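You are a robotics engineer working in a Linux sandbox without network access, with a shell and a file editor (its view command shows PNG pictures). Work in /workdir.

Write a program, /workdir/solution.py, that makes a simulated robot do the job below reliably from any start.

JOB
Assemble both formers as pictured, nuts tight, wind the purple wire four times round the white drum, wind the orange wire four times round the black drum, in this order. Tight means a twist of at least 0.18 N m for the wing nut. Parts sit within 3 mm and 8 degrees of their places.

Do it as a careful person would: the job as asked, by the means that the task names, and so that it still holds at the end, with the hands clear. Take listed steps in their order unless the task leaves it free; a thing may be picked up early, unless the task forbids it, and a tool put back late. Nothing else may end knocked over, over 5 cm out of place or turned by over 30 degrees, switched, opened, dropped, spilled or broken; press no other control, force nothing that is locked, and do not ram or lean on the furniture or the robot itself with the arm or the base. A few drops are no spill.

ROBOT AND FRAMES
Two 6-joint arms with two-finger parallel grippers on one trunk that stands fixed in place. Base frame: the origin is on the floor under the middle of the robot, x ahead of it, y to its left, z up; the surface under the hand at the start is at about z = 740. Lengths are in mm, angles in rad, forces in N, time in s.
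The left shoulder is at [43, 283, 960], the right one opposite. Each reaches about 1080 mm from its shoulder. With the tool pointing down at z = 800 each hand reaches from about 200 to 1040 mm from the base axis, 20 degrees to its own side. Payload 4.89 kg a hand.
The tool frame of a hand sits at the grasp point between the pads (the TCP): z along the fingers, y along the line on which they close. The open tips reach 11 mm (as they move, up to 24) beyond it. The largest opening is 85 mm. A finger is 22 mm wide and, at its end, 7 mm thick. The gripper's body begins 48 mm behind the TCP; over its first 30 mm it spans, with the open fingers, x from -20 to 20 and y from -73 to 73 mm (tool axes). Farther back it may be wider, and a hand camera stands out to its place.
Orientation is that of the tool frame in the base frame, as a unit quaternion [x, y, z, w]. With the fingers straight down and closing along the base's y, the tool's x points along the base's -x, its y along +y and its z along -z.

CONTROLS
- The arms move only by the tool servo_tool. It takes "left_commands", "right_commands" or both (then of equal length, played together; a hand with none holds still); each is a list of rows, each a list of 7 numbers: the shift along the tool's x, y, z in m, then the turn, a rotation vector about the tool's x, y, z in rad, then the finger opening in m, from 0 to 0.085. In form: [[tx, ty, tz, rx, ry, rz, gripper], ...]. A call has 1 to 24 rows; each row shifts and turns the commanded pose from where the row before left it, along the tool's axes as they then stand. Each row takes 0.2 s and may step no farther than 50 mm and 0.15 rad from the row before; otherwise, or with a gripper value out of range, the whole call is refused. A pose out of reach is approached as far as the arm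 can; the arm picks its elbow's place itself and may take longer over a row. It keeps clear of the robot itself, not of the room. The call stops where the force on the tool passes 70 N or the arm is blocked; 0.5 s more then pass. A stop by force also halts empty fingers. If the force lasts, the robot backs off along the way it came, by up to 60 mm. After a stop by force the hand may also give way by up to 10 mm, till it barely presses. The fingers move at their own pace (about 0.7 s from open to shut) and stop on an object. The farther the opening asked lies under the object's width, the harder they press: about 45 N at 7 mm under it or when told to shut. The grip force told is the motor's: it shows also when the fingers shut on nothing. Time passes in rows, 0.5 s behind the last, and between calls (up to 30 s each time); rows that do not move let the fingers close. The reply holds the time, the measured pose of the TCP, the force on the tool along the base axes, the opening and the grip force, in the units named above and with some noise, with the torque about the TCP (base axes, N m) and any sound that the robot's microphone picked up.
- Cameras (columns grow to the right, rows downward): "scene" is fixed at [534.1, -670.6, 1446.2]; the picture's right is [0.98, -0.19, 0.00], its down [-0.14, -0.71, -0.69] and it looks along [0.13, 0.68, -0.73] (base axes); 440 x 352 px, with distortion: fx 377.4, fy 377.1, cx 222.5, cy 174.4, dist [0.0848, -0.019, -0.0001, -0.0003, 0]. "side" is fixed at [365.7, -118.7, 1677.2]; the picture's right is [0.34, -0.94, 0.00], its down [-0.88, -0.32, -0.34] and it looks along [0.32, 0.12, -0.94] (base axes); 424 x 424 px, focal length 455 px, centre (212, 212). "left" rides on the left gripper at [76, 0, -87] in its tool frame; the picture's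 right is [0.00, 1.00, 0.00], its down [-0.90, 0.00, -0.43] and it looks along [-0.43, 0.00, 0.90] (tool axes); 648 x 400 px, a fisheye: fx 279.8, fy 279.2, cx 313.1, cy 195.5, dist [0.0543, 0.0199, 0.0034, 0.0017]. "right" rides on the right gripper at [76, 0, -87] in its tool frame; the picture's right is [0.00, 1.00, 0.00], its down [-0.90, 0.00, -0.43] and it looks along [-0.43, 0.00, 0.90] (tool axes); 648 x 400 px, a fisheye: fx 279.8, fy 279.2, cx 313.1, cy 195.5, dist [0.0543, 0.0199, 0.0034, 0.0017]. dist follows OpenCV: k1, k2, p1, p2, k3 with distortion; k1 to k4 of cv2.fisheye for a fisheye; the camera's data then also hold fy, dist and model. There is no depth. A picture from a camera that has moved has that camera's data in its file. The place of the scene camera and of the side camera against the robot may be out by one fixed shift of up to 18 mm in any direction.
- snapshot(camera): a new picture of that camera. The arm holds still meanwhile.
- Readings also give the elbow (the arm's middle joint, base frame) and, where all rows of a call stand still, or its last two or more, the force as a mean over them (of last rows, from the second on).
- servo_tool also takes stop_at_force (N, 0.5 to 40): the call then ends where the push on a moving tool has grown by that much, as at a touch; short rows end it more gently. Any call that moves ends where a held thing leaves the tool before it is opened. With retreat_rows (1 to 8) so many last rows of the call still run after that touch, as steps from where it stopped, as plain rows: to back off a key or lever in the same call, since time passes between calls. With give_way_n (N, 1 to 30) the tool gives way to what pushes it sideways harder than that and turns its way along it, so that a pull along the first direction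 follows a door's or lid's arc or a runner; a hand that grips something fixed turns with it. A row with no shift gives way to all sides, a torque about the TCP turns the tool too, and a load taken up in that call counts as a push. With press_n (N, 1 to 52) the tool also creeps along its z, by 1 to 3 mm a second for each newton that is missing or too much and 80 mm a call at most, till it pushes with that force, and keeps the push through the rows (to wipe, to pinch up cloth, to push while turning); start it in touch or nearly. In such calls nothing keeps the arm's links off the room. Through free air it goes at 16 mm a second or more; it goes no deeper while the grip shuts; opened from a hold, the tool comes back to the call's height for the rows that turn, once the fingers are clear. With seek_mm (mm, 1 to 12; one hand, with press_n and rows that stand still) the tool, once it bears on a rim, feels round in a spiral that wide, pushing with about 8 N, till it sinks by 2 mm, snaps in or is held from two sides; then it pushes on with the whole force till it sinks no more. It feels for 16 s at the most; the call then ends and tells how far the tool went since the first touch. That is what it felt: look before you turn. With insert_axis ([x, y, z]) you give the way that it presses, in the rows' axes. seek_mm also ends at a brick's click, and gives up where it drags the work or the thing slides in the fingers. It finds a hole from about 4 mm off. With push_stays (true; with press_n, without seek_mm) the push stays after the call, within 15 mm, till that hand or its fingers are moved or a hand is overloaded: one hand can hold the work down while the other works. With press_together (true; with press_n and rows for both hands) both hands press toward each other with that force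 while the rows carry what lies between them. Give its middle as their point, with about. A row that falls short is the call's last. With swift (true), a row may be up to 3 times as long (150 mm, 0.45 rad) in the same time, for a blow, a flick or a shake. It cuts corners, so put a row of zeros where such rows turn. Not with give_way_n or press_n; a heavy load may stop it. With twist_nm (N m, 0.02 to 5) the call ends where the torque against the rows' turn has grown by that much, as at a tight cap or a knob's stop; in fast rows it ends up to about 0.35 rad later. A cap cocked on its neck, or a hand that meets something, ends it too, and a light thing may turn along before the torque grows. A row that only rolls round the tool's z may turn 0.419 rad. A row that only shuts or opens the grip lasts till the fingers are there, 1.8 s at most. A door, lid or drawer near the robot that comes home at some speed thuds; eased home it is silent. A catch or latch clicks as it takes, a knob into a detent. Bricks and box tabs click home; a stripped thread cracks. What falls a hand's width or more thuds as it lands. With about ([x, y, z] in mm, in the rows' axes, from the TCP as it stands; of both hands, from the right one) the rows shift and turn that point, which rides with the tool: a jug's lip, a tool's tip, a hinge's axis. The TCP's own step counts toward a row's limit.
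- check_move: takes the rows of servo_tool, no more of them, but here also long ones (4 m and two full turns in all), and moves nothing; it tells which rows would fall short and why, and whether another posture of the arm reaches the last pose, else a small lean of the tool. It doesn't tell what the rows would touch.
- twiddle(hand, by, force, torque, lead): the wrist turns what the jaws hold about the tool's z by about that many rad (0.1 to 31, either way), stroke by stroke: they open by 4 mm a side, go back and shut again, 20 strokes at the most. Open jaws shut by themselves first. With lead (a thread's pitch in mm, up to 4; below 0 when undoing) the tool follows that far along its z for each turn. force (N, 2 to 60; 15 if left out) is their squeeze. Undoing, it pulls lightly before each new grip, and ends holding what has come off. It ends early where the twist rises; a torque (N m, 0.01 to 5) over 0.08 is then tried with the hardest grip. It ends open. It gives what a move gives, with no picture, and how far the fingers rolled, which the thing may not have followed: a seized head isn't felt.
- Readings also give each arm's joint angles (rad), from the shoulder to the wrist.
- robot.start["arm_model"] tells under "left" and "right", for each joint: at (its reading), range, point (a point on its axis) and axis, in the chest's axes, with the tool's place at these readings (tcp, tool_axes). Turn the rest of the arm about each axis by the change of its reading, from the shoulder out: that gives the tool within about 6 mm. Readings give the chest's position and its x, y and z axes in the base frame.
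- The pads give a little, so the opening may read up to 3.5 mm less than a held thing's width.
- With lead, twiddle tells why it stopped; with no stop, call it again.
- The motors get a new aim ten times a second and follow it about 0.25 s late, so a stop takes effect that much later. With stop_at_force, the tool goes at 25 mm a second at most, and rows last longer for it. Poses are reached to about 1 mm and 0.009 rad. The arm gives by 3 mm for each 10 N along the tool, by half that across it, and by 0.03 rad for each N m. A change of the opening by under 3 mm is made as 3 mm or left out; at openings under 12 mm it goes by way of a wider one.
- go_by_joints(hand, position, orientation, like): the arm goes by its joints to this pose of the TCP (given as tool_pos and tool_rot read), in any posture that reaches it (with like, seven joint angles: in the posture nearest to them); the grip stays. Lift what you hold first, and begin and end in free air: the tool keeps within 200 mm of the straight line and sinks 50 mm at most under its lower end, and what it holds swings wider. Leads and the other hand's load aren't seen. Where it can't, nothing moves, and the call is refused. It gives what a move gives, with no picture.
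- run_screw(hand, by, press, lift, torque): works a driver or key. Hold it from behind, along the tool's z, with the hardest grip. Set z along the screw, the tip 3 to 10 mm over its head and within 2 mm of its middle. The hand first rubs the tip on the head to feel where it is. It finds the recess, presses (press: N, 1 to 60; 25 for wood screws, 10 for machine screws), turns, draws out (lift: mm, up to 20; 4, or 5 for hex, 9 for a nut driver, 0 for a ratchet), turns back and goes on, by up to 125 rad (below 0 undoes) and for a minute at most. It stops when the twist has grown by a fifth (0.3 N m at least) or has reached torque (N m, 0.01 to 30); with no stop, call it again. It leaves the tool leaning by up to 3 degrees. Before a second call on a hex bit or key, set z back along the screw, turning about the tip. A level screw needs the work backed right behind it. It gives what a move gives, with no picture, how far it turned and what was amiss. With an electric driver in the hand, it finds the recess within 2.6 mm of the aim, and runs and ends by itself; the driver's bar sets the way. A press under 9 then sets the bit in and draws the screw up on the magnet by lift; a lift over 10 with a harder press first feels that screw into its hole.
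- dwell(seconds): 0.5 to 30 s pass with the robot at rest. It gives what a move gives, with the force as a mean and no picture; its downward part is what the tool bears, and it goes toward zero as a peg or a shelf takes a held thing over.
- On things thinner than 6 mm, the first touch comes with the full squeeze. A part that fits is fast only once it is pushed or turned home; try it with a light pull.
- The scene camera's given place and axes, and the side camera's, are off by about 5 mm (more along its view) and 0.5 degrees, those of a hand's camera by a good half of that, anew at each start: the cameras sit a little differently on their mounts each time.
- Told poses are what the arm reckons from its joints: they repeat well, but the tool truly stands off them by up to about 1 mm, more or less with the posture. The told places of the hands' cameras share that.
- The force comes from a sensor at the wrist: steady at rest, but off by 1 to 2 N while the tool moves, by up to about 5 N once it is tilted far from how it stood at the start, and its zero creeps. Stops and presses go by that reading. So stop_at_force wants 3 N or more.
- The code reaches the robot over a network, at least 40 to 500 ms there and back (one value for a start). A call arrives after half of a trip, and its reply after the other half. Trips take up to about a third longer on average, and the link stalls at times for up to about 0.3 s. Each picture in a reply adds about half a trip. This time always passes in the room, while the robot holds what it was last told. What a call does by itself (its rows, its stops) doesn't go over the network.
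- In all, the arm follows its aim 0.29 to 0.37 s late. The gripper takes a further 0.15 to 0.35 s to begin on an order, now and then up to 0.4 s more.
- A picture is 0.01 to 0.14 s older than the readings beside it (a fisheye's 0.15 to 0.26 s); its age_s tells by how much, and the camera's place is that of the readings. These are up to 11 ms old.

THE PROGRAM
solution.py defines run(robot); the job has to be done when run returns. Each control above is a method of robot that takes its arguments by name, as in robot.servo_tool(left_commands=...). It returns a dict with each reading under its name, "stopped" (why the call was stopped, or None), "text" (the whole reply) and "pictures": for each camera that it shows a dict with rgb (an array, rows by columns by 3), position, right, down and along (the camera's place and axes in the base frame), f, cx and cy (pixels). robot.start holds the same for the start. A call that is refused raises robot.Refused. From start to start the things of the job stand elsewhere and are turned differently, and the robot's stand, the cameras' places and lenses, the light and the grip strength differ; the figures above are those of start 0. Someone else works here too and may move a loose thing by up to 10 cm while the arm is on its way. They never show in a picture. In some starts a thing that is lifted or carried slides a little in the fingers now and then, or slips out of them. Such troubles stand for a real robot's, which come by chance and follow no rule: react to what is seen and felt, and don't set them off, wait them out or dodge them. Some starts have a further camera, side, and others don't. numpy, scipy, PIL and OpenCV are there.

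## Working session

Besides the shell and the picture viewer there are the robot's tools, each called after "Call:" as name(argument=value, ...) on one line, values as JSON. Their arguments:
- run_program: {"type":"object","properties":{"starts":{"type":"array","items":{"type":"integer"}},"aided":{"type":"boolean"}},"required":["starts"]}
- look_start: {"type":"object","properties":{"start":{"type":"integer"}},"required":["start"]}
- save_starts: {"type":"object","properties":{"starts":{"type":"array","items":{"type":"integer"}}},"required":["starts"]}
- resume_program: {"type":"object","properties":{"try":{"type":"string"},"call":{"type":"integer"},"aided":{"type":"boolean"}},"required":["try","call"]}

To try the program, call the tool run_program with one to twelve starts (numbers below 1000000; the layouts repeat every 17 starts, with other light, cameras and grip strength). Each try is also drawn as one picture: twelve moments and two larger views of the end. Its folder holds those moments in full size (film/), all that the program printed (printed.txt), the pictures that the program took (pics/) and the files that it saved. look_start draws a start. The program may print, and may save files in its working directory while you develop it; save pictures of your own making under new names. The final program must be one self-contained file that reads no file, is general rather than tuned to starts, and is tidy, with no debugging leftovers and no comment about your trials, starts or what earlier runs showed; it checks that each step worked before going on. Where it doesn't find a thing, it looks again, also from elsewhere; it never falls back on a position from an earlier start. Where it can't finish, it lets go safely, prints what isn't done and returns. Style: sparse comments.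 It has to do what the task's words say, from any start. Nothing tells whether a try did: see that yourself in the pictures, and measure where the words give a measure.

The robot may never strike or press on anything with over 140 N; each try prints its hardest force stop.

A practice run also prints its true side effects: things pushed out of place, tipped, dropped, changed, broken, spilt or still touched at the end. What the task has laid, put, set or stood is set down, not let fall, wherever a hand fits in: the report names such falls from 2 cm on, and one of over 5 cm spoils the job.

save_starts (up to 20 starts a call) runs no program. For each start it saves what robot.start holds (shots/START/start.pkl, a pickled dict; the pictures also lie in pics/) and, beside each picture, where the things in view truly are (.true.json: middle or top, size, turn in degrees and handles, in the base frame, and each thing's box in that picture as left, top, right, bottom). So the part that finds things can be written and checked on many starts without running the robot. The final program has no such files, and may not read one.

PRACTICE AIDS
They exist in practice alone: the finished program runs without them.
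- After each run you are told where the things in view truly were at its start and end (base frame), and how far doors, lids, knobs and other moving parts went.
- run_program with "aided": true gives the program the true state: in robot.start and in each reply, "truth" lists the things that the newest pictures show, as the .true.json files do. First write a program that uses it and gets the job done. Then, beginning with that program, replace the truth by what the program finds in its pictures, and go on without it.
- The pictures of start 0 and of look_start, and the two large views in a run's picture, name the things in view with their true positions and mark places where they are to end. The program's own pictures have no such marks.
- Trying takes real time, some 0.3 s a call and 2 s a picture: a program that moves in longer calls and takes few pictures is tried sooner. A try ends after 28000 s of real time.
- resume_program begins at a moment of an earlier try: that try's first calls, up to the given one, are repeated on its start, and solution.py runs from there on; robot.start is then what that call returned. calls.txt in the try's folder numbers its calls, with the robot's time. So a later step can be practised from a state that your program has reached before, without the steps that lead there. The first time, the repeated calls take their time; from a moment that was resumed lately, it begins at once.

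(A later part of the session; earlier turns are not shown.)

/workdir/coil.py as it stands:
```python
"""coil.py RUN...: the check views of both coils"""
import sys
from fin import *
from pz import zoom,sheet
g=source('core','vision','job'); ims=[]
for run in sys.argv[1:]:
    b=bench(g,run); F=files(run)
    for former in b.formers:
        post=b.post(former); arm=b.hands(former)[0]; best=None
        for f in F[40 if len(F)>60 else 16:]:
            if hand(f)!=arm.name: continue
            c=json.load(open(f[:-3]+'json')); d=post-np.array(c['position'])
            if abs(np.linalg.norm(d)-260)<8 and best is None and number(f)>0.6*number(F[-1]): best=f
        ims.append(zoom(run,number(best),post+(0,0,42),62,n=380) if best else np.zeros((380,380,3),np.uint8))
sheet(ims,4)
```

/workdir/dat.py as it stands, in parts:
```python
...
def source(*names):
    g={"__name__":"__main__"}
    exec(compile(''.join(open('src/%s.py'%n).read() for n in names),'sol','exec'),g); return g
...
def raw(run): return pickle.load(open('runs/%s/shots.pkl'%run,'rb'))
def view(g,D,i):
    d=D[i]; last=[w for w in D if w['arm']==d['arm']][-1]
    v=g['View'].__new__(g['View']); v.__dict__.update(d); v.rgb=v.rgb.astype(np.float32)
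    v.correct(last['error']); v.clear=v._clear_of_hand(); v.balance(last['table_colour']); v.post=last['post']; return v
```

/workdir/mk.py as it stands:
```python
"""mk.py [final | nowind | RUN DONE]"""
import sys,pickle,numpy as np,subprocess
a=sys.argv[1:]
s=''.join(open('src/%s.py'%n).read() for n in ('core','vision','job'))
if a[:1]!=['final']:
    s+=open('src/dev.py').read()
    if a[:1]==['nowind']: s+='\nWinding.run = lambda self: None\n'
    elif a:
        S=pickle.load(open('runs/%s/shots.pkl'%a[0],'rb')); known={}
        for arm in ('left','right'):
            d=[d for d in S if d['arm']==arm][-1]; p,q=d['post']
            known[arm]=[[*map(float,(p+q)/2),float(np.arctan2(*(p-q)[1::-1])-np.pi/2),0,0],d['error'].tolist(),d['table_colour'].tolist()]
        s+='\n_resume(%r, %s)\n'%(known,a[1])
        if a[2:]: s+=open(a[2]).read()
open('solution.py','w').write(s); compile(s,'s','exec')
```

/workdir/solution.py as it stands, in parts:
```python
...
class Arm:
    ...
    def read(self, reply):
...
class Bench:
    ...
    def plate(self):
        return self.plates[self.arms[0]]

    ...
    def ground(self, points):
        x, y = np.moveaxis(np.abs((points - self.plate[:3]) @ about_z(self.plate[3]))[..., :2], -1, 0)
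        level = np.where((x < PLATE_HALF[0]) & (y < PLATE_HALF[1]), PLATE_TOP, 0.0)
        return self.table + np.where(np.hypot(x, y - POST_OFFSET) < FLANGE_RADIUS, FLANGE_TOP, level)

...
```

```bash
cd /workdir && cat > t58.py <<'E'
from fin import *
g=source('core','vision','job'); o={"__name__":"__main__"}
exec(''.join(open('src_057/%s.py'%n).read() for n in ('core','vision','job')),o)
for run in ('054_start212','046_start117'):
    D=raw(run); idx=[i for i,d in enumerate(D) if 'search' in d['tag']][:10]
    V=[view(g,D,i) for i in idx]; p,q=V[0].post; plate=np.array([*(p+q)/2,np.arctan2(*(p-q)[1::-1])-np.pi/2,0,0])
    b=g['Bench'](R); b.plates={a:plate for a in b.arms}; b.table=plate[2]
    grid=g['plan'](plate[:2]+(40,0),(300,560),2.0,plate[2]); grid[...,2]=b.ground(grid)
    for k in range(3):
        for m in (o,g): print(run,k,[(round(s,3),p[:4].round(2).tolist()) for s,p in m['find_lying_nuts'](V,m['LYING_NUTS'][k],grid)])
E
python t58.py | cut -c1-200; python mk.py final; awk 'length>120' solution.py; python -m pyflakes solution.py 2>/dev/null
```

```text
054_start212 0 []
054_start212 0 []
054_start212 1 []
054_start212 1 []
054_start212 2 []
054_start212 2 []
046_start117 0 []
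046_start117 0 []
046_start117 1 []
046_start117 1 []
046_start117 2 []
046_start117 2 []
```

```bash
cd /workdir && grep -n "< scan = .*toppled nut" runs/054_start212/log.txt runs/046_start117/log.txt | cut -c1-200; sed -i "s/if 'search' in d\['tag'\]\]\[:10\]/if 'search' in d['tag']][-10:]/" t58.py && python t58.py | cut -c1-200
```

```text
runs/054_start212/log.txt:646: 676.6         < scan = [toppled nut[735.65 -15.84 741.29   0.02]]
runs/054_start212/log.txt:738: 803.8         < scan = [toppled nut[703.43 109.2  740.64   1.63]]
runs/054_start212/log.txt:826: 934.2         < scan = [toppled nut[700.99 112.51 740.75   1.54]]
runs/046_start117/log.txt:524: 603.2         < scan = [toppled nut[ 599.97 -111.05  741.12    2.93], nut[ 819.91 -134.34  743.09    1.77]]
runs/046_start117/log.txt:590: 710.9         < scan = [toppled nut[ 673.53 -115.68  740.76    6.04], nut[ 820.42 -135.02  742.97    1.08]]
runs/046_start117/log.txt:688: 855.1         < scan = [toppled nut[578.8  -89.55 741.22   3.68], nut[ 820.08 -134.42  743.18    1.72]]
runs/046_start117/log.txt:979:1207.6         < scan = [toppled nut[ 837.53 -142.61  740.9     1.25]]
054_start212 0 [(np.float64(0.328), [700.99, 112.51, 740.75, 1.54]), (np.float64(0.134), [700.71, 112.79, 740.88, 1.41])]
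054_start212 0 [(np.float64(0.328), [700.99, 112.51, 740.75, 1.54]), (np.float64(0.134), [700.71, 112.79, 740.88, 1.41])]
054_start212 1 []
054_start212 1 []
054_start212 2 []
054_start212 2 []
046_start117 0 []
046_start117 0 []
046_start117 1 []
046_start117 1 []
046_start117 2 []
046_start117 2 []
```

Call:
run_program(starts=[8501,9352,10207,11058,11912,12763,13614,14465,15316,16154,17009,17850])

```text
start 8501: the program ran to its end; ended at 1011 s after 505 calls; force stops 0; side effects: none; picture: runs/059_start8501/film.png
truly, at the start (base frame, mm): white drum middle [789.0, -123.0, 762.0], turned 102.0 degrees; keeper star middle [803.0, 98.0, 744.0], turned -85.0 degrees; black drum middle [621.0, -19.0, 762.0], turned 11.0 degrees; keeper star middle [860.0, -348.0, 744.0], turned 39.0 degrees; wing nut middle [779.0, 10.0, 750.0], turned 140.0 degrees; wing nut middle [584.0, -129.0, 750.0], turned -90.0 degrees; purple wire middle [659.0, 235.0, 741.0]; orange wire middle [662.0, -383.0, 741.0]
truly, at the end (base frame, mm): white drum middle [703.0, 35.0, 776.0], turned 90.0 degrees; keeper star middle [703.0, 35.0, 803.0], turned -90.0 degrees; black drum middle [703.0, -185.0, 776.0], turned 0.0 degrees; keeper star middle [703.0, -185.0, 803.0], turned 0.0 degrees; wing nut middle [703.0, 35.0, 818.0], turned -143.0 degrees; wing nut middle [703.0, -185.0, 818.0], turned -108.0 degrees; purple wire middle [721.0, 97.0, 757.0]; orange wire middle [720.0, -252.0, 755.0]
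Trying again: the black drum was not gripped well

start 9352: the program ran to its end; ended at 1174 s after 511 calls; force stops 0; side effects: none; picture: runs/059_start9352/film.png
truly, at the start (base frame, mm): white drum middle [690.0, 75.0, 762.0], turned 57.0 degrees; keeper star middle [903.0, 125.0, 744.0], turned 157.0 degrees; black drum middle [952.0, 337.0, 762.0], turned 32.0 degrees; keeper star middle [959.0, -231.0, 744.0], turned 80.0 degrees; wing nut middle [722.0, -61.0, 750.0], turned 60.0 degrees; wing nut middle [651.0, -62.0, 750.0], turned 25.0 degrees; purple wire middle [759.0, 335.0, 741.0]; orange wire middle [762.0, -283.0, 741.0]
truly, at the end (base frame, mm): white drum middle [803.0, 134.0, 776.0], turned 91.0 degrees; keeper star middle [803.0, 135.0, 803.0], turned 180.0 degrees; black drum middle [803.0, -86.0, 776.0], turned 0.0 degrees; keeper star middle [803.0, -85.0, 803.0], turned 180.0 degrees; wing nut middle [803.0, 135.0, 818.0], turned 41.0 degrees; wing nut middle [803.0, -85.0, 818.0], turned 73.0 degrees; purple wire middle [815.0, 198.0, 755.0]; orange wire middle [820.0, -153.0, 756.0]

start 10207: the program ran to its end; ended at 989 s after 482 calls; force stops 0; side effects: none; picture: runs/059_start10207/film.png
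truly, at the start (base frame, mm): white drum middle [920.0, -221.0, 762.0], turned 105.0 degrees; keeper star middle [870.0, -6.0, 744.0], turned -49.0 degrees; black drum middle [839.0, -133.0, 762.0], turned -152.0 degrees; keeper star middle [891.0, -335.0, 744.0], turned 172.0 degrees; wing nut middle [677.0, -211.0, 750.0], turned -27.0 degrees; wing nut middle [644.0, -153.0, 750.0], turned 150.0 degrees; purple wire middle [709.0, 185.0, 741.0]; orange wire middle [712.0, -433.0, 741.0]
truly, at the end (base frame, mm): white drum middle [753.0, -15.0, 776.0], turned 91.0 degrees; keeper star middle [753.0, -15.0, 803.0], turned -90.0 degrees; black drum middle [752.0, -235.0, 776.0], turned 180.0 degrees; keeper star middle [753.0, -235.0, 803.0], turned -180.0 degrees; wing nut middle [753.0, -235.0, 818.0], turned 59.0 degrees; wing nut middle [753.0, -15.0, 818.0], turned -156.0 degrees; purple wire middle [773.0, 47.0, 753.0]; orange wire middle [777.0, -305.0, 758.0]

start 11058: the program ran to its end; ended at 969 s after 497 calls; force stops 0; side effects: none; picture: runs/059_start11058/film.png
truly, at the start (base frame, mm): white drum middle [905.0, 112.0, 762.0], turned -152.0 degrees; keeper star middle [949.0, 233.0, 744.0], turned -8.0 degrees; black drum middle [721.0, -74.0, 762.0], turned 85.0 degrees; keeper star middle [988.0, -225.0, 744.0], turned 19.0 degrees; wing nut middle [951.0, -55.0, 750.0], turned 161.0 degrees; wing nut middle [676.0, 36.0, 750.0], turned -163.0 degrees; purple wire middle [759.0, 335.0, 741.0]; orange wire middle [762.0, -283.0, 741.0]
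truly, at the end (base frame, mm): white drum middle [803.0, 135.0, 776.0], turned 180.0 degrees; keeper star middle [803.0, 135.0, 803.0], turned 0.0 degrees; black drum middle [803.0, -85.0, 776.0], turned 90.0 degrees; keeper star middle [803.0, -85.0, 803.0], turned 90.0 degrees; wing nut middle [803.0, -85.0, 818.0], turned -110.0 degrees; wing nut middle [803.0, 135.0, 818.0], turned -140.0 degrees; purple wire middle [814.0, 199.0, 758.0]; orange wire middle [820.0, -152.0, 756.0]

start 11912: the program ran to its end; ended at 1250 s after 592 calls; force stops 0; side effects: none; picture: runs/059_start11912/film.png
truly, at the start (base frame, mm): white drum middle [943.0, -32.0, 762.0], turned -24.0 degrees; keeper star middle [937.0, 215.0, 744.0], turned 170.0 degrees; black drum middle [883.0, 75.0, 762.0], turned -163.0 degrees; keeper star middle [928.0, -227.0, 744.0], turned -46.0 degrees; wing nut middle [700.0, -11.0, 750.0], turned -51.0 degrees; wing nut middle [684.0, -100.0, 750.0], turned -70.0 degrees; purple wire middle [759.0, 235.0, 741.0]; orange wire middle [762.0, -383.0, 741.0]
truly, at the end (base frame, mm): white drum middle [803.0, 34.0, 776.0], turned 0.0 degrees; keeper star middle [803.0, 34.0, 803.0], turned -180.0 degrees; black drum middle [803.0, -185.0, 776.0], turned -180.0 degrees; keeper star middle [803.0, -185.0, 803.0], turned -90.0 degrees; wing nut middle [803.0, 35.0, 818.0], turned 41.0 degrees; wing nut middle [803.0, -185.0, 818.0], turned 78.0 degrees; purple wire middle [814.0, 97.0, 757.0]; orange wire middle [819.0, -252.0, 756.0]
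Trying again: what the right hand held slipped out
Trying again: what the left hand held slipped out

start 12763: the program ran to its end; ended at 1108 s after 486 calls; force stops 0; side effects: none; picture: runs/059_start12763/film.png
truly, at the start (base frame, mm): white drum middle [834.0, 26.0, 762.0], turned 110.0 degrees; keeper star middle [844.0, 283.0, 744.0], turned 44.0 degrees; black drum middle [817.0, 144.0, 762.0], turned 110.0 degrees; keeper star middle [821.0, -90.0, 744.0], turned -165.0 degrees; wing nut middle [587.0, 12.0, 750.0], turned 110.0 degrees; wing nut middle [625.0, 173.0, 750.0], turned -131.0 degrees; purple wire middle [659.0, 385.0, 741.0]; orange wire middle [662.0, -233.0, 741.0]
truly, at the end (base frame, mm): white drum middle [703.0, 184.0, 776.0], turned 90.0 degrees; keeper star middle [703.0, 185.0, 803.0], turned 0.0 degrees; black drum middle [703.0, -35.0, 776.0], turned 90.0 degrees; keeper star middle [703.0, -36.0, 803.0], turned 180.0 degrees; wing nut middle [703.0, 185.0, 818.0], turned -137.0 degrees; wing nut middle [703.0, -35.0, 818.0], turned -111.0 degrees; purple wire middle [715.0, 248.0, 752.0]; orange wire middle [719.0, -102.0, 756.0]

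start 13614: the program ran to its end; ended at 1189 s after 572 calls; force stops 0; side effects: none; picture: runs/059_start13614/film.png
truly, at the start (base frame, mm): white drum middle [889.0, -174.0, 762.0], turned 158.0 degrees; keeper star middle [946.0, 128.0, 744.0], turned 172.0 degrees; black drum middle [917.0, 39.0, 762.0], turned -55.0 degrees; keeper star middle [948.0, -317.0, 744.0], turned -126.0 degrees; wing nut middle [681.0, -112.0, 750.0], turned -167.0 degrees; wing nut middle [700.0, -182.0, 750.0], turned 97.0 degrees; purple wire middle [759.0, 185.0, 741.0]; orange wire middle [762.0, -433.0, 741.0]
truly, at the end (base frame, mm): white drum middle [803.0, -15.0, 776.0], turned -179.0 degrees; keeper star middle [803.0, -15.0, 803.0], turned -180.0 degrees; black drum middle [803.0, -235.0, 776.0], turned -91.0 degrees; keeper star middle [802.0, -235.0, 803.0], turned -90.0 degrees; wing nut middle [803.0, -15.0, 818.0], turned -139.0 degrees; wing nut middle [803.0, -235.0, 818.0], turned 63.0 degrees; purple wire middle [821.0, 47.0, 757.0]; orange wire middle [819.0, -302.0, 756.0]
Trying again: what the left hand held slipped out

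start 14465: the program ran to its end; ended at 975 s after 499 calls; force stops 0; side effects: none; picture: runs/059_start14465/film.png
truly, at the start (base frame, mm): white drum middle [932.0, -151.0, 762.0], turned -14.0 degrees; keeper star middle [892.0, 162.0, 744.0], turned 178.0 degrees; black drum middle [892.0, 17.0, 762.0], turned -93.0 degrees; keeper star middle [901.0, -254.0, 744.0], turned -79.0 degrees; wing nut middle [825.0, -121.0, 750.0], turned -83.0 degrees; wing nut middle [629.0, -132.0, 750.0], turned 62.0 degrees; purple wire middle [709.0, 235.0, 741.0]; orange wire middle [712.0, -383.0, 741.0]
truly, at the end (base frame, mm): white drum middle [753.0, 35.0, 776.0], turned 0.0 degrees; keeper star middle [753.0, 35.0, 803.0], turned -180.0 degrees; black drum middle [753.0, -185.0, 776.0], turned -90.0 degrees; keeper star middle [753.0, -185.0, 803.0], turned -90.0 degrees; wing nut middle [753.0, 35.0, 818.0], turned 39.0 degrees; wing nut middle [753.0, -185.0, 818.0], turned 72.0 degrees; purple wire middle [765.0, 98.0, 757.0]; orange wire middle [770.0, -252.0, 756.0]

start 15316: the program ran to its end; ended at 1026 s after 474 calls; force stops 0; side effects: none; picture: runs/059_start15316/film.png
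truly, at the start (base frame, mm): white drum middle [854.0, 6.0, 762.0], turned 11.0 degrees; keeper star middle [914.0, 232.0, 744.0], turned -113.0 degrees; black drum middle [893.0, 83.0, 762.0], turned -115.0 degrees; keeper star middle [915.0, -168.0, 744.0], turned 47.0 degrees; wing nut middle [601.0, 19.0, 750.0], turned -52.0 degrees; wing nut middle [637.0, 75.0, 750.0], turned -25.0 degrees; purple wire middle [709.0, 335.0, 741.0]; orange wire middle [712.0, -283.0, 741.0]
truly, at the end (base frame, mm): white drum middle [753.0, 135.0, 776.0], turned 1.0 degrees; keeper star middle [753.0, 135.0, 803.0], turned -90.0 degrees; black drum middle [753.0, -85.0, 776.0], turned -90.0 degrees; keeper star middle [753.0, -86.0, 803.0], turned 0.0 degrees; wing nut middle [753.0, -85.0, 818.0], turned 70.0 degrees; wing nut middle [753.0, 135.0, 818.0], turned 44.0 degrees; purple wire middle [764.0, 198.0, 758.0]; orange wire middle [769.0, -152.0, 756.0]

start 16154: the program ran to its end; ended at 954 s after 492 calls; force stops 0; side effects: none; picture: runs/059_start16154/film.png
truly, at the start (base frame, mm): white drum middle [891.0, -148.0, 762.0], turned -178.0 degrees; keeper star middle [932.0, 183.0, 744.0], turned -177.0 degrees; black drum middle [904.0, -6.0, 762.0], turned -91.0 degrees; keeper star middle [932.0, -249.0, 744.0], turned 174.0 degrees; wing nut middle [727.0, 31.0, 750.0], turned 117.0 degrees; wing nut middle [665.0, -51.0, 750.0], turned -25.0 degrees; purple wire middle [759.0, 235.0, 741.0]; orange wire middle [762.0, -383.0, 741.0]
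truly, at the end (base frame, mm): white drum middle [803.0, 35.0, 776.0], turned -180.0 degrees; keeper star middle [803.0, 35.0, 803.0], turned 180.0 degrees; black drum middle [802.0, -185.0, 776.0], turned -90.0 degrees; keeper star middle [803.0, -185.0, 803.0], turned -180.0 degrees; wing nut middle [803.0, 35.0, 818.0], turned -141.0 degrees; wing nut middle [803.0, -185.0, 818.0], turned 73.0 degrees; purple wire middle [822.0, 97.0, 759.0]; orange wire middle [818.0, -251.0, 757.0]

start 17009: the program ran to its end; ended at 1069 s after 503 calls; force stops 0; side effects: none; picture: runs/059_start17009/film.png
truly, at the start (base frame, mm): white drum middle [716.0, -177.0, 762.0], turned -89.0 degrees; keeper star middle [918.0, 92.0, 744.0], turned 1.0 degrees; black drum middle [970.0, -35.0, 762.0], turned -126.0 degrees; keeper star middle [913.0, -218.0, 744.0], turned 125.0 degrees; wing nut middle [693.0, -35.0, 750.0], turned 98.0 degrees; wing nut middle [642.0, -124.0, 750.0], turned -83.0 degrees; purple wire middle [759.0, 235.0, 741.0]; orange wire middle [762.0, -383.0, 741.0]
truly, at the end (base frame, mm): white drum middle [803.0, 35.0, 776.0], turned -90.0 degrees; keeper star middle [803.0, 35.0, 803.0], turned 0.0 degrees; black drum middle [803.0, -186.0, 776.0], turned 180.0 degrees; keeper star middle [803.0, -186.0, 803.0], turned 90.0 degrees; wing nut middle [803.0, 35.0, 818.0], turned -140.0 degrees; wing nut middle [803.0, -185.0, 818.0], turned -108.0 degrees; purple wire middle [821.0, 97.0, 757.0]; orange wire middle [820.0, -253.0, 760.0]

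start 17850: the program ran to its end; ended at 1086 s after 483 calls; force stops 0; side effects: none; picture: runs/059_start17850/film.png
truly, at the start (base frame, mm): white drum middle [861.0, -91.0, 762.0], turned 79.0 degrees; keeper star middle [843.0, 103.0, 744.0], turned -88.0 degrees; black drum middle [856.0, 19.0, 762.0], turned -75.0 degrees; keeper star middle [838.0, -199.0, 744.0], turned 164.0 degrees; wing nut middle [629.0, -172.0, 750.0], turned 90.0 degrees; wing nut middle [558.0, -55.0, 750.0], turned 122.0 degrees; purple wire middle [659.0, 235.0, 741.0]; orange wire middle [662.0, -383.0, 741.0]
truly, at the end (base frame, mm): white drum middle [703.0, 34.0, 776.0], turned 90.0 degrees; keeper star middle [703.0, 34.0, 803.0], turned -90.0 degrees; black drum middle [703.0, -185.0, 776.0], turned -90.0 degrees; keeper star middle [703.0, -185.0, 803.0], turned 180.0 degrees; wing nut middle [703.0, -185.0, 818.0], turned 73.0 degrees; wing nut middle [703.0, 35.0, 818.0], turned -139.0 degrees; purple wire middle [715.0, 97.0, 755.0]; orange wire middle [727.0, -254.0, 760.0]
```

```bash
cd /workdir && cp -r src src_059 && cp solution.py solution_059_final.py && (python coil.py 059_start8501 059_start9352 059_start10207 059_start11058 059_start11912 059_start12763 && cp v/a.png v/c1.png && python coil.py 059_start13614 059_start14465 059_start15316 059_start16154 059_start17009 059_start17850 && cp v/a.png v/c2.png)
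```

```text
(no output)
```

View /workdir/v/c1.png

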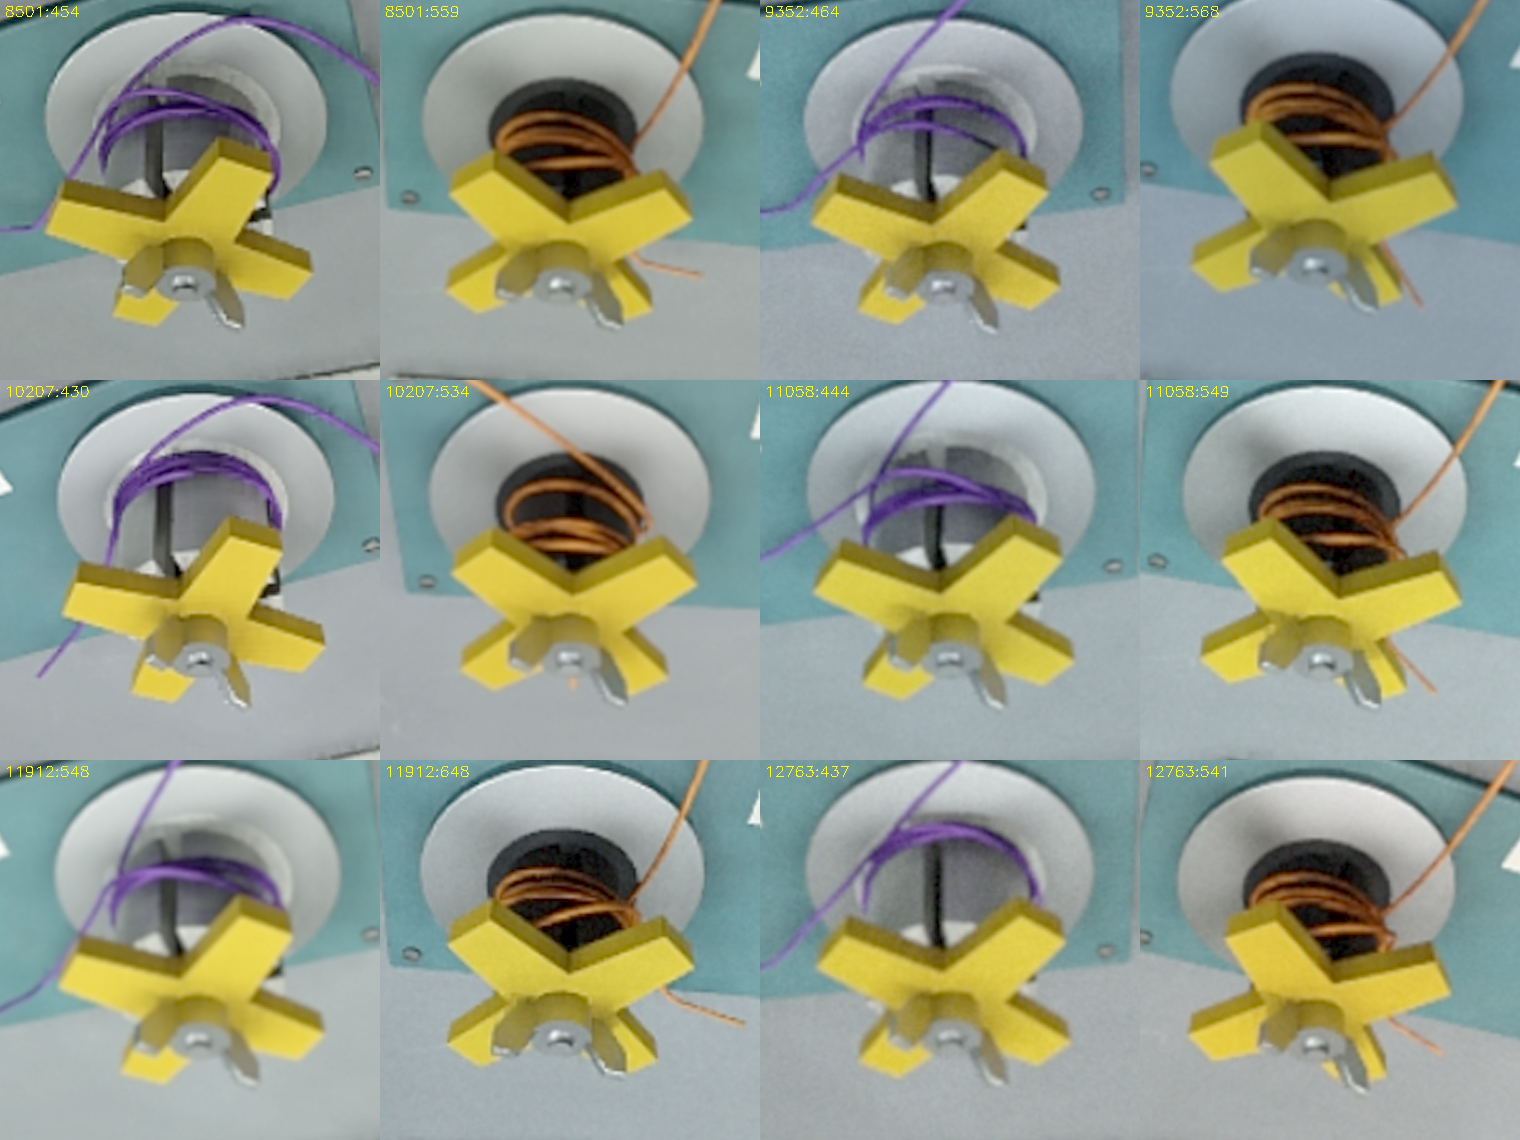

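View /workdir/v/c2.png

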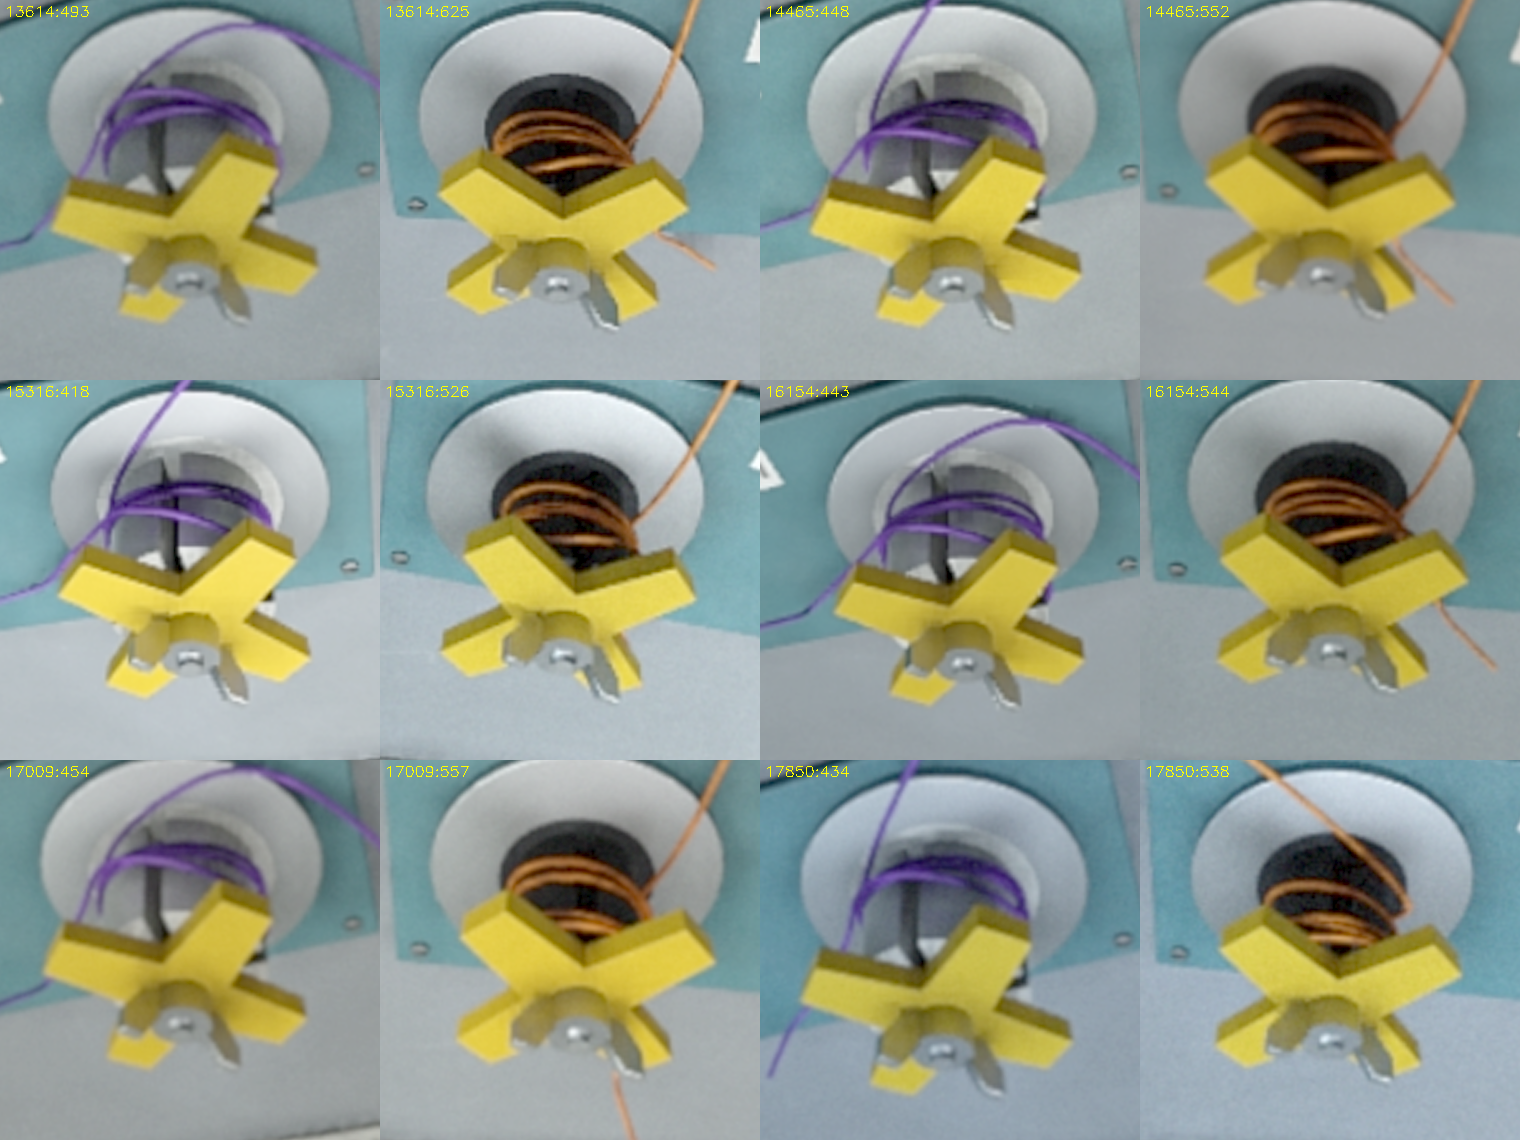

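```bash
cd /workdir && cmp solution.py solution_059_final.py && cmp solution.py runs/059_start17850/solution.py && wc -l solution.py && grep -n "open(\|pickle\|truth\|#" solution.py; for r in runs/059_*; do echo "$r: $(cat $r/printed.txt | tr '\n' '|')"; done
```

```text
1584 solution.py
18:# Heights above the table, in mm.
22:PITCH = 1.25  # mm, of the studs
23:TIGHT = 0.4  # N m
24:SQUEEZE = 6.0  # mm by which the fingers are told to close under a part's width
25:STUB = 52  # mm of wire left beyond the middle of the fingers that pick it up
runs/059_start10207: 
runs/059_start11058: 
runs/059_start11912: Trying again: what the right hand held slipped out|Trying again: what the left hand held slipped out|
runs/059_start12763: 
runs/059_start13614: Trying again: what the left hand held slipped out|
runs/059_start14465: 
runs/059_start15316: 
runs/059_start16154: 
runs/059_start17009: 
runs/059_start17850: 
runs/059_start8501: Trying again: the black drum was not gripped well|
runs/059_start9352: 
```

View /workdir/runs/059_start11912/film.png

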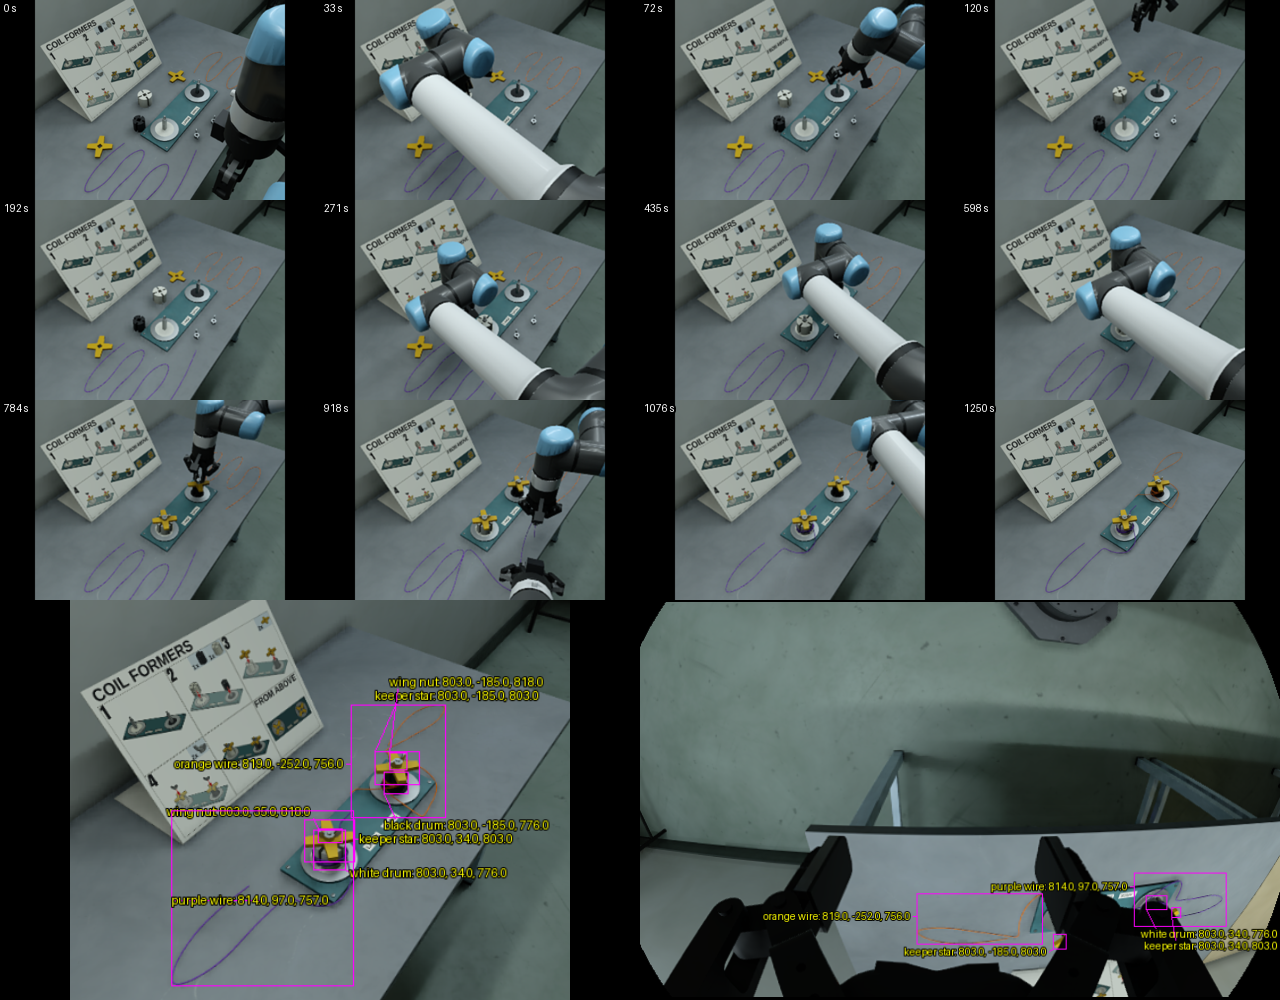

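Call:
run_program(starts=[20403,31455,42506,53560,64611,75657,86714,97765,123457,234568,345679,456790])

```text
start 20403: the program ran to its end; ended at 1112 s after 485 calls; force stops 0; side effects: none; picture: runs/060_start20403/film.png
truly, at the start (base frame, mm): white drum middle [857.0, -82.0, 762.0], turned 81.0 degrees; keeper star middle [844.0, 180.0, 744.0], turned 87.0 degrees; black drum middle [871.0, 81.0, 762.0], turned 52.0 degrees; keeper star middle [832.0, -202.0, 744.0], turned 89.0 degrees; wing nut middle [594.0, -23.0, 750.0], turned 60.0 degrees; wing nut middle [791.0, -53.0, 750.0], turned 90.0 degrees; purple wire middle [659.0, 285.0, 741.0]; orange wire middle [662.0, -333.0, 741.0]
truly, at the end (base frame, mm): white drum middle [703.0, 84.0, 776.0], turned 90.0 degrees; keeper star middle [703.0, 85.0, 803.0], turned 90.0 degrees; black drum middle [703.0, -135.0, 776.0], turned 90.0 degrees; keeper star middle [703.0, -135.0, 803.0], turned 90.0 degrees; wing nut middle [703.0, 85.0, 818.0], turned 37.0 degrees; wing nut middle [703.0, -135.0, 818.0], turned 71.0 degrees; purple wire middle [715.0, 148.0, 754.0]; orange wire middle [720.0, -202.0, 756.0]
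Trying again: the white drum was not gripped well

start 31455: the program ran to its end; ended at 1101 s after 525 calls; force stops 0; side effects: none; picture: runs/060_start31455/film.png
truly, at the start (base frame, mm): white drum middle [801.0, -135.0, 762.0], turned -22.0 degrees; keeper star middle [840.0, 165.0, 744.0], turned -162.0 degrees; black drum middle [619.0, -215.0, 762.0], turned 128.0 degrees; keeper star middle [860.0, -281.0, 744.0], turned -33.0 degrees; wing nut middle [789.0, 1.0, 750.0], turned 53.0 degrees; wing nut middle [611.0, -112.0, 750.0], turned 29.0 degrees; purple wire middle [659.0, 235.0, 741.0]; orange wire middle [662.0, -383.0, 741.0]
truly, at the end (base frame, mm): white drum middle [703.0, 35.0, 776.0], turned 0.0 degrees; keeper star middle [703.0, 35.0, 803.0], turned 180.0 degrees; black drum middle [703.0, -185.0, 776.0], turned 90.0 degrees; keeper star middle [703.0, -185.0, 803.0], turned 0.0 degrees; wing nut middle [703.0, 35.0, 818.0], turned -138.0 degrees; wing nut middle [703.0, -185.0, 818.0], turned 76.0 degrees; purple wire middle [716.0, 99.0, 753.0]; orange wire middle [719.0, -252.0, 751.0]
Trying again: what the right hand held slipped out

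start 42506: the program ran to its end; ended at 1233 s after 576 calls; force stops 0; side effects: none; picture: runs/060_start42506/film.png
truly, at the start (base frame, mm): white drum middle [960.0, -16.0, 762.0], turned 121.0 degrees; keeper star middle [952.0, 141.0, 744.0], turned 23.0 degrees; black drum middle [884.0, 44.0, 762.0], turned -174.0 degrees; keeper star middle [924.0, -126.0, 744.0], turned -56.0 degrees; wing nut middle [731.0, -7.0, 750.0], turned -67.0 degrees; wing nut middle [705.0, -127.0, 750.0], turned 18.0 degrees; purple wire middle [759.0, 285.0, 741.0]; orange wire middle [762.0, -333.0, 741.0]
truly, at the end (base frame, mm): white drum middle [803.0, 85.0, 776.0], turned -180.0 degrees; keeper star middle [803.0, 85.0, 803.0], turned 0.0 degrees; black drum middle [803.0, -135.0, 776.0], turned 180.0 degrees; keeper star middle [803.0, -135.0, 803.0], turned -90.0 degrees; wing nut middle [803.0, 85.0, 818.0], turned 35.0 degrees; wing nut middle [803.0, -135.0, 818.0], turned 75.0 degrees; purple wire middle [814.0, 148.0, 757.0]; orange wire middle [819.0, -203.0, 757.0]
Trying again: what the left hand held slipped out
Trying again: the nut was not gripped well

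start 53560: the program ran to its end; ended at 1116 s after 505 calls; force stops 0; side effects: none; picture: runs/060_start53560/film.png
truly, at the start (base frame, mm): white drum middle [877.0, -371.0, 762.0], turned 25.0 degrees; keeper star middle [832.0, -123.0, 744.0], turned 108.0 degrees; black drum middle [911.0, 175.0, 762.0], turned 10.0 degrees; keeper star middle [804.0, -235.0, 744.0], turned -46.0 degrees; wing nut middle [566.0, -31.0, 750.0], turned 85.0 degrees; wing nut middle [619.0, -52.0, 750.0], turned -113.0 degrees; purple wire middle [659.0, 235.0, 741.0]; orange wire middle [662.0, -383.0, 741.0]
truly, at the end (base frame, mm): white drum middle [703.0, 34.0, 776.0], turned 0.0 degrees; keeper star middle [703.0, 35.0, 803.0], turned 90.0 degrees; black drum middle [703.0, -185.0, 776.0], turned 0.0 degrees; keeper star middle [703.0, -185.0, 803.0], turned -90.0 degrees; wing nut middle [703.0, 35.0, 818.0], turned -140.0 degrees; wing nut middle [703.0, -185.0, 818.0], turned -109.0 degrees; purple wire middle [710.0, 88.0, 762.0]; orange wire middle [719.0, -251.0, 755.0]
Trying again: the nut was not gripped well

start 64611: the program ran to its end; ended at 1044 s after 484 calls; force stops 0; side effects: none; picture: runs/060_start64611/film.png
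truly, at the start (base frame, mm): white drum middle [823.0, 23.0, 762.0], turned -173.0 degrees; keeper star middle [810.0, 131.0, 744.0], turned 110.0 degrees; black drum middle [798.0, -153.0, 762.0], turned -75.0 degrees; keeper star middle [859.0, -289.0, 744.0], turned 130.0 degrees; wing nut middle [624.0, -111.0, 750.0], turned -132.0 degrees; wing nut middle [616.0, -23.0, 750.0], turned 51.0 degrees; purple wire middle [659.0, 285.0, 741.0]; orange wire middle [662.0, -333.0, 741.0]
truly, at the end (base frame, mm): white drum middle [703.0, 85.0, 776.0], turned 180.0 degrees; keeper star middle [703.0, 84.0, 803.0], turned 90.0 degrees; black drum middle [703.0, -135.0, 776.0], turned -90.0 degrees; keeper star middle [703.0, -135.0, 803.0], turned 90.0 degrees; wing nut middle [703.0, -135.0, 818.0], turned -107.0 degrees; wing nut middle [703.0, 85.0, 818.0], turned 39.0 degrees; purple wire middle [713.0, 149.0, 753.0]; orange wire middle [720.0, -202.0, 756.0]

start 75657: the program ran to its end; ended at 957 s after 481 calls; force stops 0; side effects: none; picture: runs/060_start75657/film.png
truly, at the start (base frame, mm): white drum middle [920.0, -221.0, 762.0], turned 105.0 degrees; keeper star middle [870.0, -6.0, 744.0], turned -49.0 degrees; black drum middle [839.0, -133.0, 762.0], turned -152.0 degrees; keeper star middle [891.0, -335.0, 744.0], turned 172.0 degrees; wing nut middle [677.0, -211.0, 750.0], turned -27.0 degrees; wing nut middle [644.0, -153.0, 750.0], turned 150.0 degrees; purple wire middle [709.0, 185.0, 741.0]; orange wire middle [712.0, -433.0, 741.0]
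truly, at the end (base frame, mm): white drum middle [753.0, -15.0, 776.0], turned 90.0 degrees; keeper star middle [753.0, -16.0, 803.0], turned -90.0 degrees; black drum middle [753.0, -235.0, 776.0], turned 180.0 degrees; keeper star middle [753.0, -235.0, 803.0], turned 180.0 degrees; wing nut middle [753.0, -235.0, 818.0], turned 54.0 degrees; wing nut middle [753.0, -15.0, 818.0], turned -155.0 degrees; purple wire middle [764.0, 48.0, 753.0]; orange wire middle [769.0, -302.0, 756.0]

start 86714: the program ran to its end; ended at 1234 s after 626 calls; force stops 0; side effects: none; picture: runs/060_start86714/film.png
truly, at the start (base frame, mm): white drum middle [889.0, -174.0, 762.0], turned 158.0 degrees; keeper star middle [946.0, 128.0, 744.0], turned 172.0 degrees; black drum middle [917.0, 39.0, 762.0], turned -55.0 degrees; keeper star middle [948.0, -317.0, 744.0], turned -126.0 degrees; wing nut middle [681.0, -112.0, 750.0], turned -167.0 degrees; wing nut middle [700.0, -182.0, 750.0], turned 97.0 degrees; purple wire middle [759.0, 185.0, 741.0]; orange wire middle [762.0, -433.0, 741.0]
truly, at the end (base frame, mm): white drum middle [803.0, -15.0, 776.0], turned 180.0 degrees; keeper star middle [803.0, -15.0, 803.0], turned -180.0 degrees; black drum middle [803.0, -236.0, 776.0], turned -91.0 degrees; keeper star middle [803.0, -235.0, 803.0], turned 0.0 degrees; wing nut middle [803.0, -15.0, 818.0], turned -142.0 degrees; wing nut middle [803.0, -235.0, 818.0], turned 56.0 degrees; purple wire middle [822.0, 48.0, 753.0]; orange wire middle [820.0, -303.0, 756.0]
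Trying again: what the right hand held slipped out
Trying again: what the right hand held slipped out

start 97765: the program ran to its end; ended at 1058 s after 548 calls; force stops 0; side effects: none; picture: runs/060_start97765/film.png
truly, at the start (base frame, mm): white drum middle [932.0, -151.0, 762.0], turned -14.0 degrees; keeper star middle [892.0, 162.0, 744.0], turned 178.0 degrees; black drum middle [892.0, 17.0, 762.0], turned -93.0 degrees; keeper star middle [901.0, -254.0, 744.0], turned -79.0 degrees; wing nut middle [825.0, -122.0, 750.0], turned -83.0 degrees; wing nut middle [629.0, -132.0, 750.0], turned 62.0 degrees; purple wire middle [709.0, 235.0, 741.0]; orange wire middle [712.0, -383.0, 741.0]
truly, at the end (base frame, mm): white drum middle [753.0, 34.0, 776.0], turned 1.0 degrees; keeper star middle [753.0, 34.0, 803.0], turned 180.0 degrees; black drum middle [753.0, -185.0, 776.0], turned -90.0 degrees; keeper star middle [753.0, -185.0, 803.0], turned -90.0 degrees; wing nut middle [753.0, 35.0, 818.0], turned 42.0 degrees; wing nut middle [753.0, -185.0, 818.0], turned 68.0 degrees; purple wire middle [765.0, 98.0, 757.0]; orange wire middle [770.0, -253.0, 756.0]
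Trying again: the white drum is not where it was

start 123457: the program ran to its end; ended at 1143 s after 478 calls; force stops 0; side effects: none; picture: runs/060_start123457/film.png
truly, at the start (base frame, mm): white drum middle [857.0, -82.0, 762.0], turned 81.0 degrees; keeper star middle [844.0, 180.0, 744.0], turned 87.0 degrees; black drum middle [871.0, 81.0, 762.0], turned 52.0 degrees; keeper star middle [832.0, -202.0, 744.0], turned 89.0 degrees; wing nut middle [594.0, -23.0, 750.0], turned 60.0 degrees; wing nut middle [791.0, -53.0, 750.0], turned 90.0 degrees; purple wire middle [659.0, 285.0, 741.0]; orange wire middle [662.0, -333.0, 741.0]
truly, at the end (base frame, mm): white drum middle [703.0, 85.0, 776.0], turned 90.0 degrees; keeper star middle [703.0, 84.0, 803.0], turned 90.0 degrees; black drum middle [702.0, -135.0, 776.0], turned 90.0 degrees; keeper star middle [703.0, -135.0, 803.0], turned 90.0 degrees; wing nut middle [703.0, 85.0, 818.0], turned 40.0 degrees; wing nut middle [703.0, -135.0, 818.0], turned 74.0 degrees; purple wire middle [723.0, 145.0, 762.0]; orange wire middle [720.0, -202.0, 754.0]

start 234568: the program ran to its end; ended at 1005 s after 520 calls; force stops 0; side effects: none; picture: runs/060_start234568/film.png
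truly, at the start (base frame, mm): white drum middle [690.0, 75.0, 762.0], turned 57.0 degrees; keeper star middle [903.0, 125.0, 744.0], turned 157.0 degrees; black drum middle [952.0, 337.0, 762.0], turned 32.0 degrees; keeper star middle [959.0, -231.0, 744.0], turned 80.0 degrees; wing nut middle [722.0, -61.0, 750.0], turned 60.0 degrees; wing nut middle [651.0, -62.0, 750.0], turned 25.0 degrees; purple wire middle [759.0, 335.0, 741.0]; orange wire middle [762.0, -283.0, 741.0]
truly, at the end (base frame, mm): white drum middle [803.0, 135.0, 776.0], turned 90.0 degrees; keeper star middle [803.0, 135.0, 803.0], turned 180.0 degrees; black drum middle [803.0, -85.0, 776.0], turned 0.0 degrees; keeper star middle [803.0, -85.0, 803.0], turned 90.0 degrees; wing nut middle [803.0, 135.0, 818.0], turned -139.0 degrees; wing nut middle [803.0, -85.0, 818.0], turned 71.0 degrees; purple wire middle [820.0, 197.0, 758.0]; orange wire middle [820.0, -153.0, 756.0]

start 345679: the program ran to its end; ended at 1039 s after 494 calls; force stops 0; side effects: none; picture: runs/060_start345679/film.png
truly, at the start (base frame, mm): white drum middle [789.0, -123.0, 762.0], turned 102.0 degrees; keeper star middle [803.0, 98.0, 744.0], turned -85.0 degrees; black drum middle [621.0, -19.0, 762.0], turned 11.0 degrees; keeper star middle [861.0, -348.0, 744.0], turned 39.0 degrees; wing nut middle [779.0, 10.0, 750.0], turned 140.0 degrees; wing nut middle [584.0, -129.0, 750.0], turned -90.0 degrees; purple wire middle [659.0, 235.0, 741.0]; orange wire middle [662.0, -383.0, 741.0]
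truly, at the end (base frame, mm): white drum middle [703.0, 35.0, 776.0], turned 90.0 degrees; keeper star middle [703.0, 35.0, 803.0], turned -90.0 degrees; black drum middle [703.0, -185.0, 776.0], turned 0.0 degrees; keeper star middle [703.0, -185.0, 803.0], turned 0.0 degrees; wing nut middle [703.0, 35.0, 818.0], turned -140.0 degrees; wing nut middle [703.0, -185.0, 818.0], turned -109.0 degrees; purple wire middle [713.0, 98.0, 753.0]; orange wire middle [729.0, -254.0, 751.0]

start 456790: the program ran to its end; ended at 980 s after 500 calls; force stops 0; side effects: none; picture: runs/060_start456790/film.png
truly, at the start (base frame, mm): white drum middle [861.0, -91.0, 762.0], turned 79.0 degrees; keeper star middle [843.0, 103.0, 744.0], turned -88.0 degrees; black drum middle [856.0, 19.0, 762.0], turned -75.0 degrees; keeper star middle [838.0, -199.0, 744.0], turned 164.0 degrees; wing nut middle [629.0, -172.0, 750.0], turned 90.0 degrees; wing nut middle [558.0, -55.0, 750.0], turned 122.0 degrees; purple wire middle [659.0, 235.0, 741.0]; orange wire middle [662.0, -383.0, 741.0]
truly, at the end (base frame, mm): white drum middle [703.0, 35.0, 776.0], turned 90.0 degrees; keeper star middle [703.0, 35.0, 803.0], turned -90.0 degrees; black drum middle [703.0, -185.0, 776.0], turned -90.0 degrees; keeper star middle [703.0, -185.0, 803.0], turned -180.0 degrees; wing nut middle [703.0, -185.0, 818.0], turned 75.0 degrees; wing nut middle [703.0, 35.0, 818.0], turned -138.0 degrees; purple wire middle [711.0, 93.0, 758.0]; orange wire middle [727.0, -254.0, 760.0]
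Trying again: the black drum was not gripped well
```

```bash
cd /workdir && cmp solution.py solution_059_final.py && (python coil.py 060_start20403 060_start31455 060_start42506 060_start53560 060_start64611 060_start75657 && cp v/a.png v/c1.png && python coil.py 060_start86714 060_start97765 060_start123457 060_start234568 060_start345679 060_start456790 && cp v/a.png v/c2.png)
```

```text
(no output)
```

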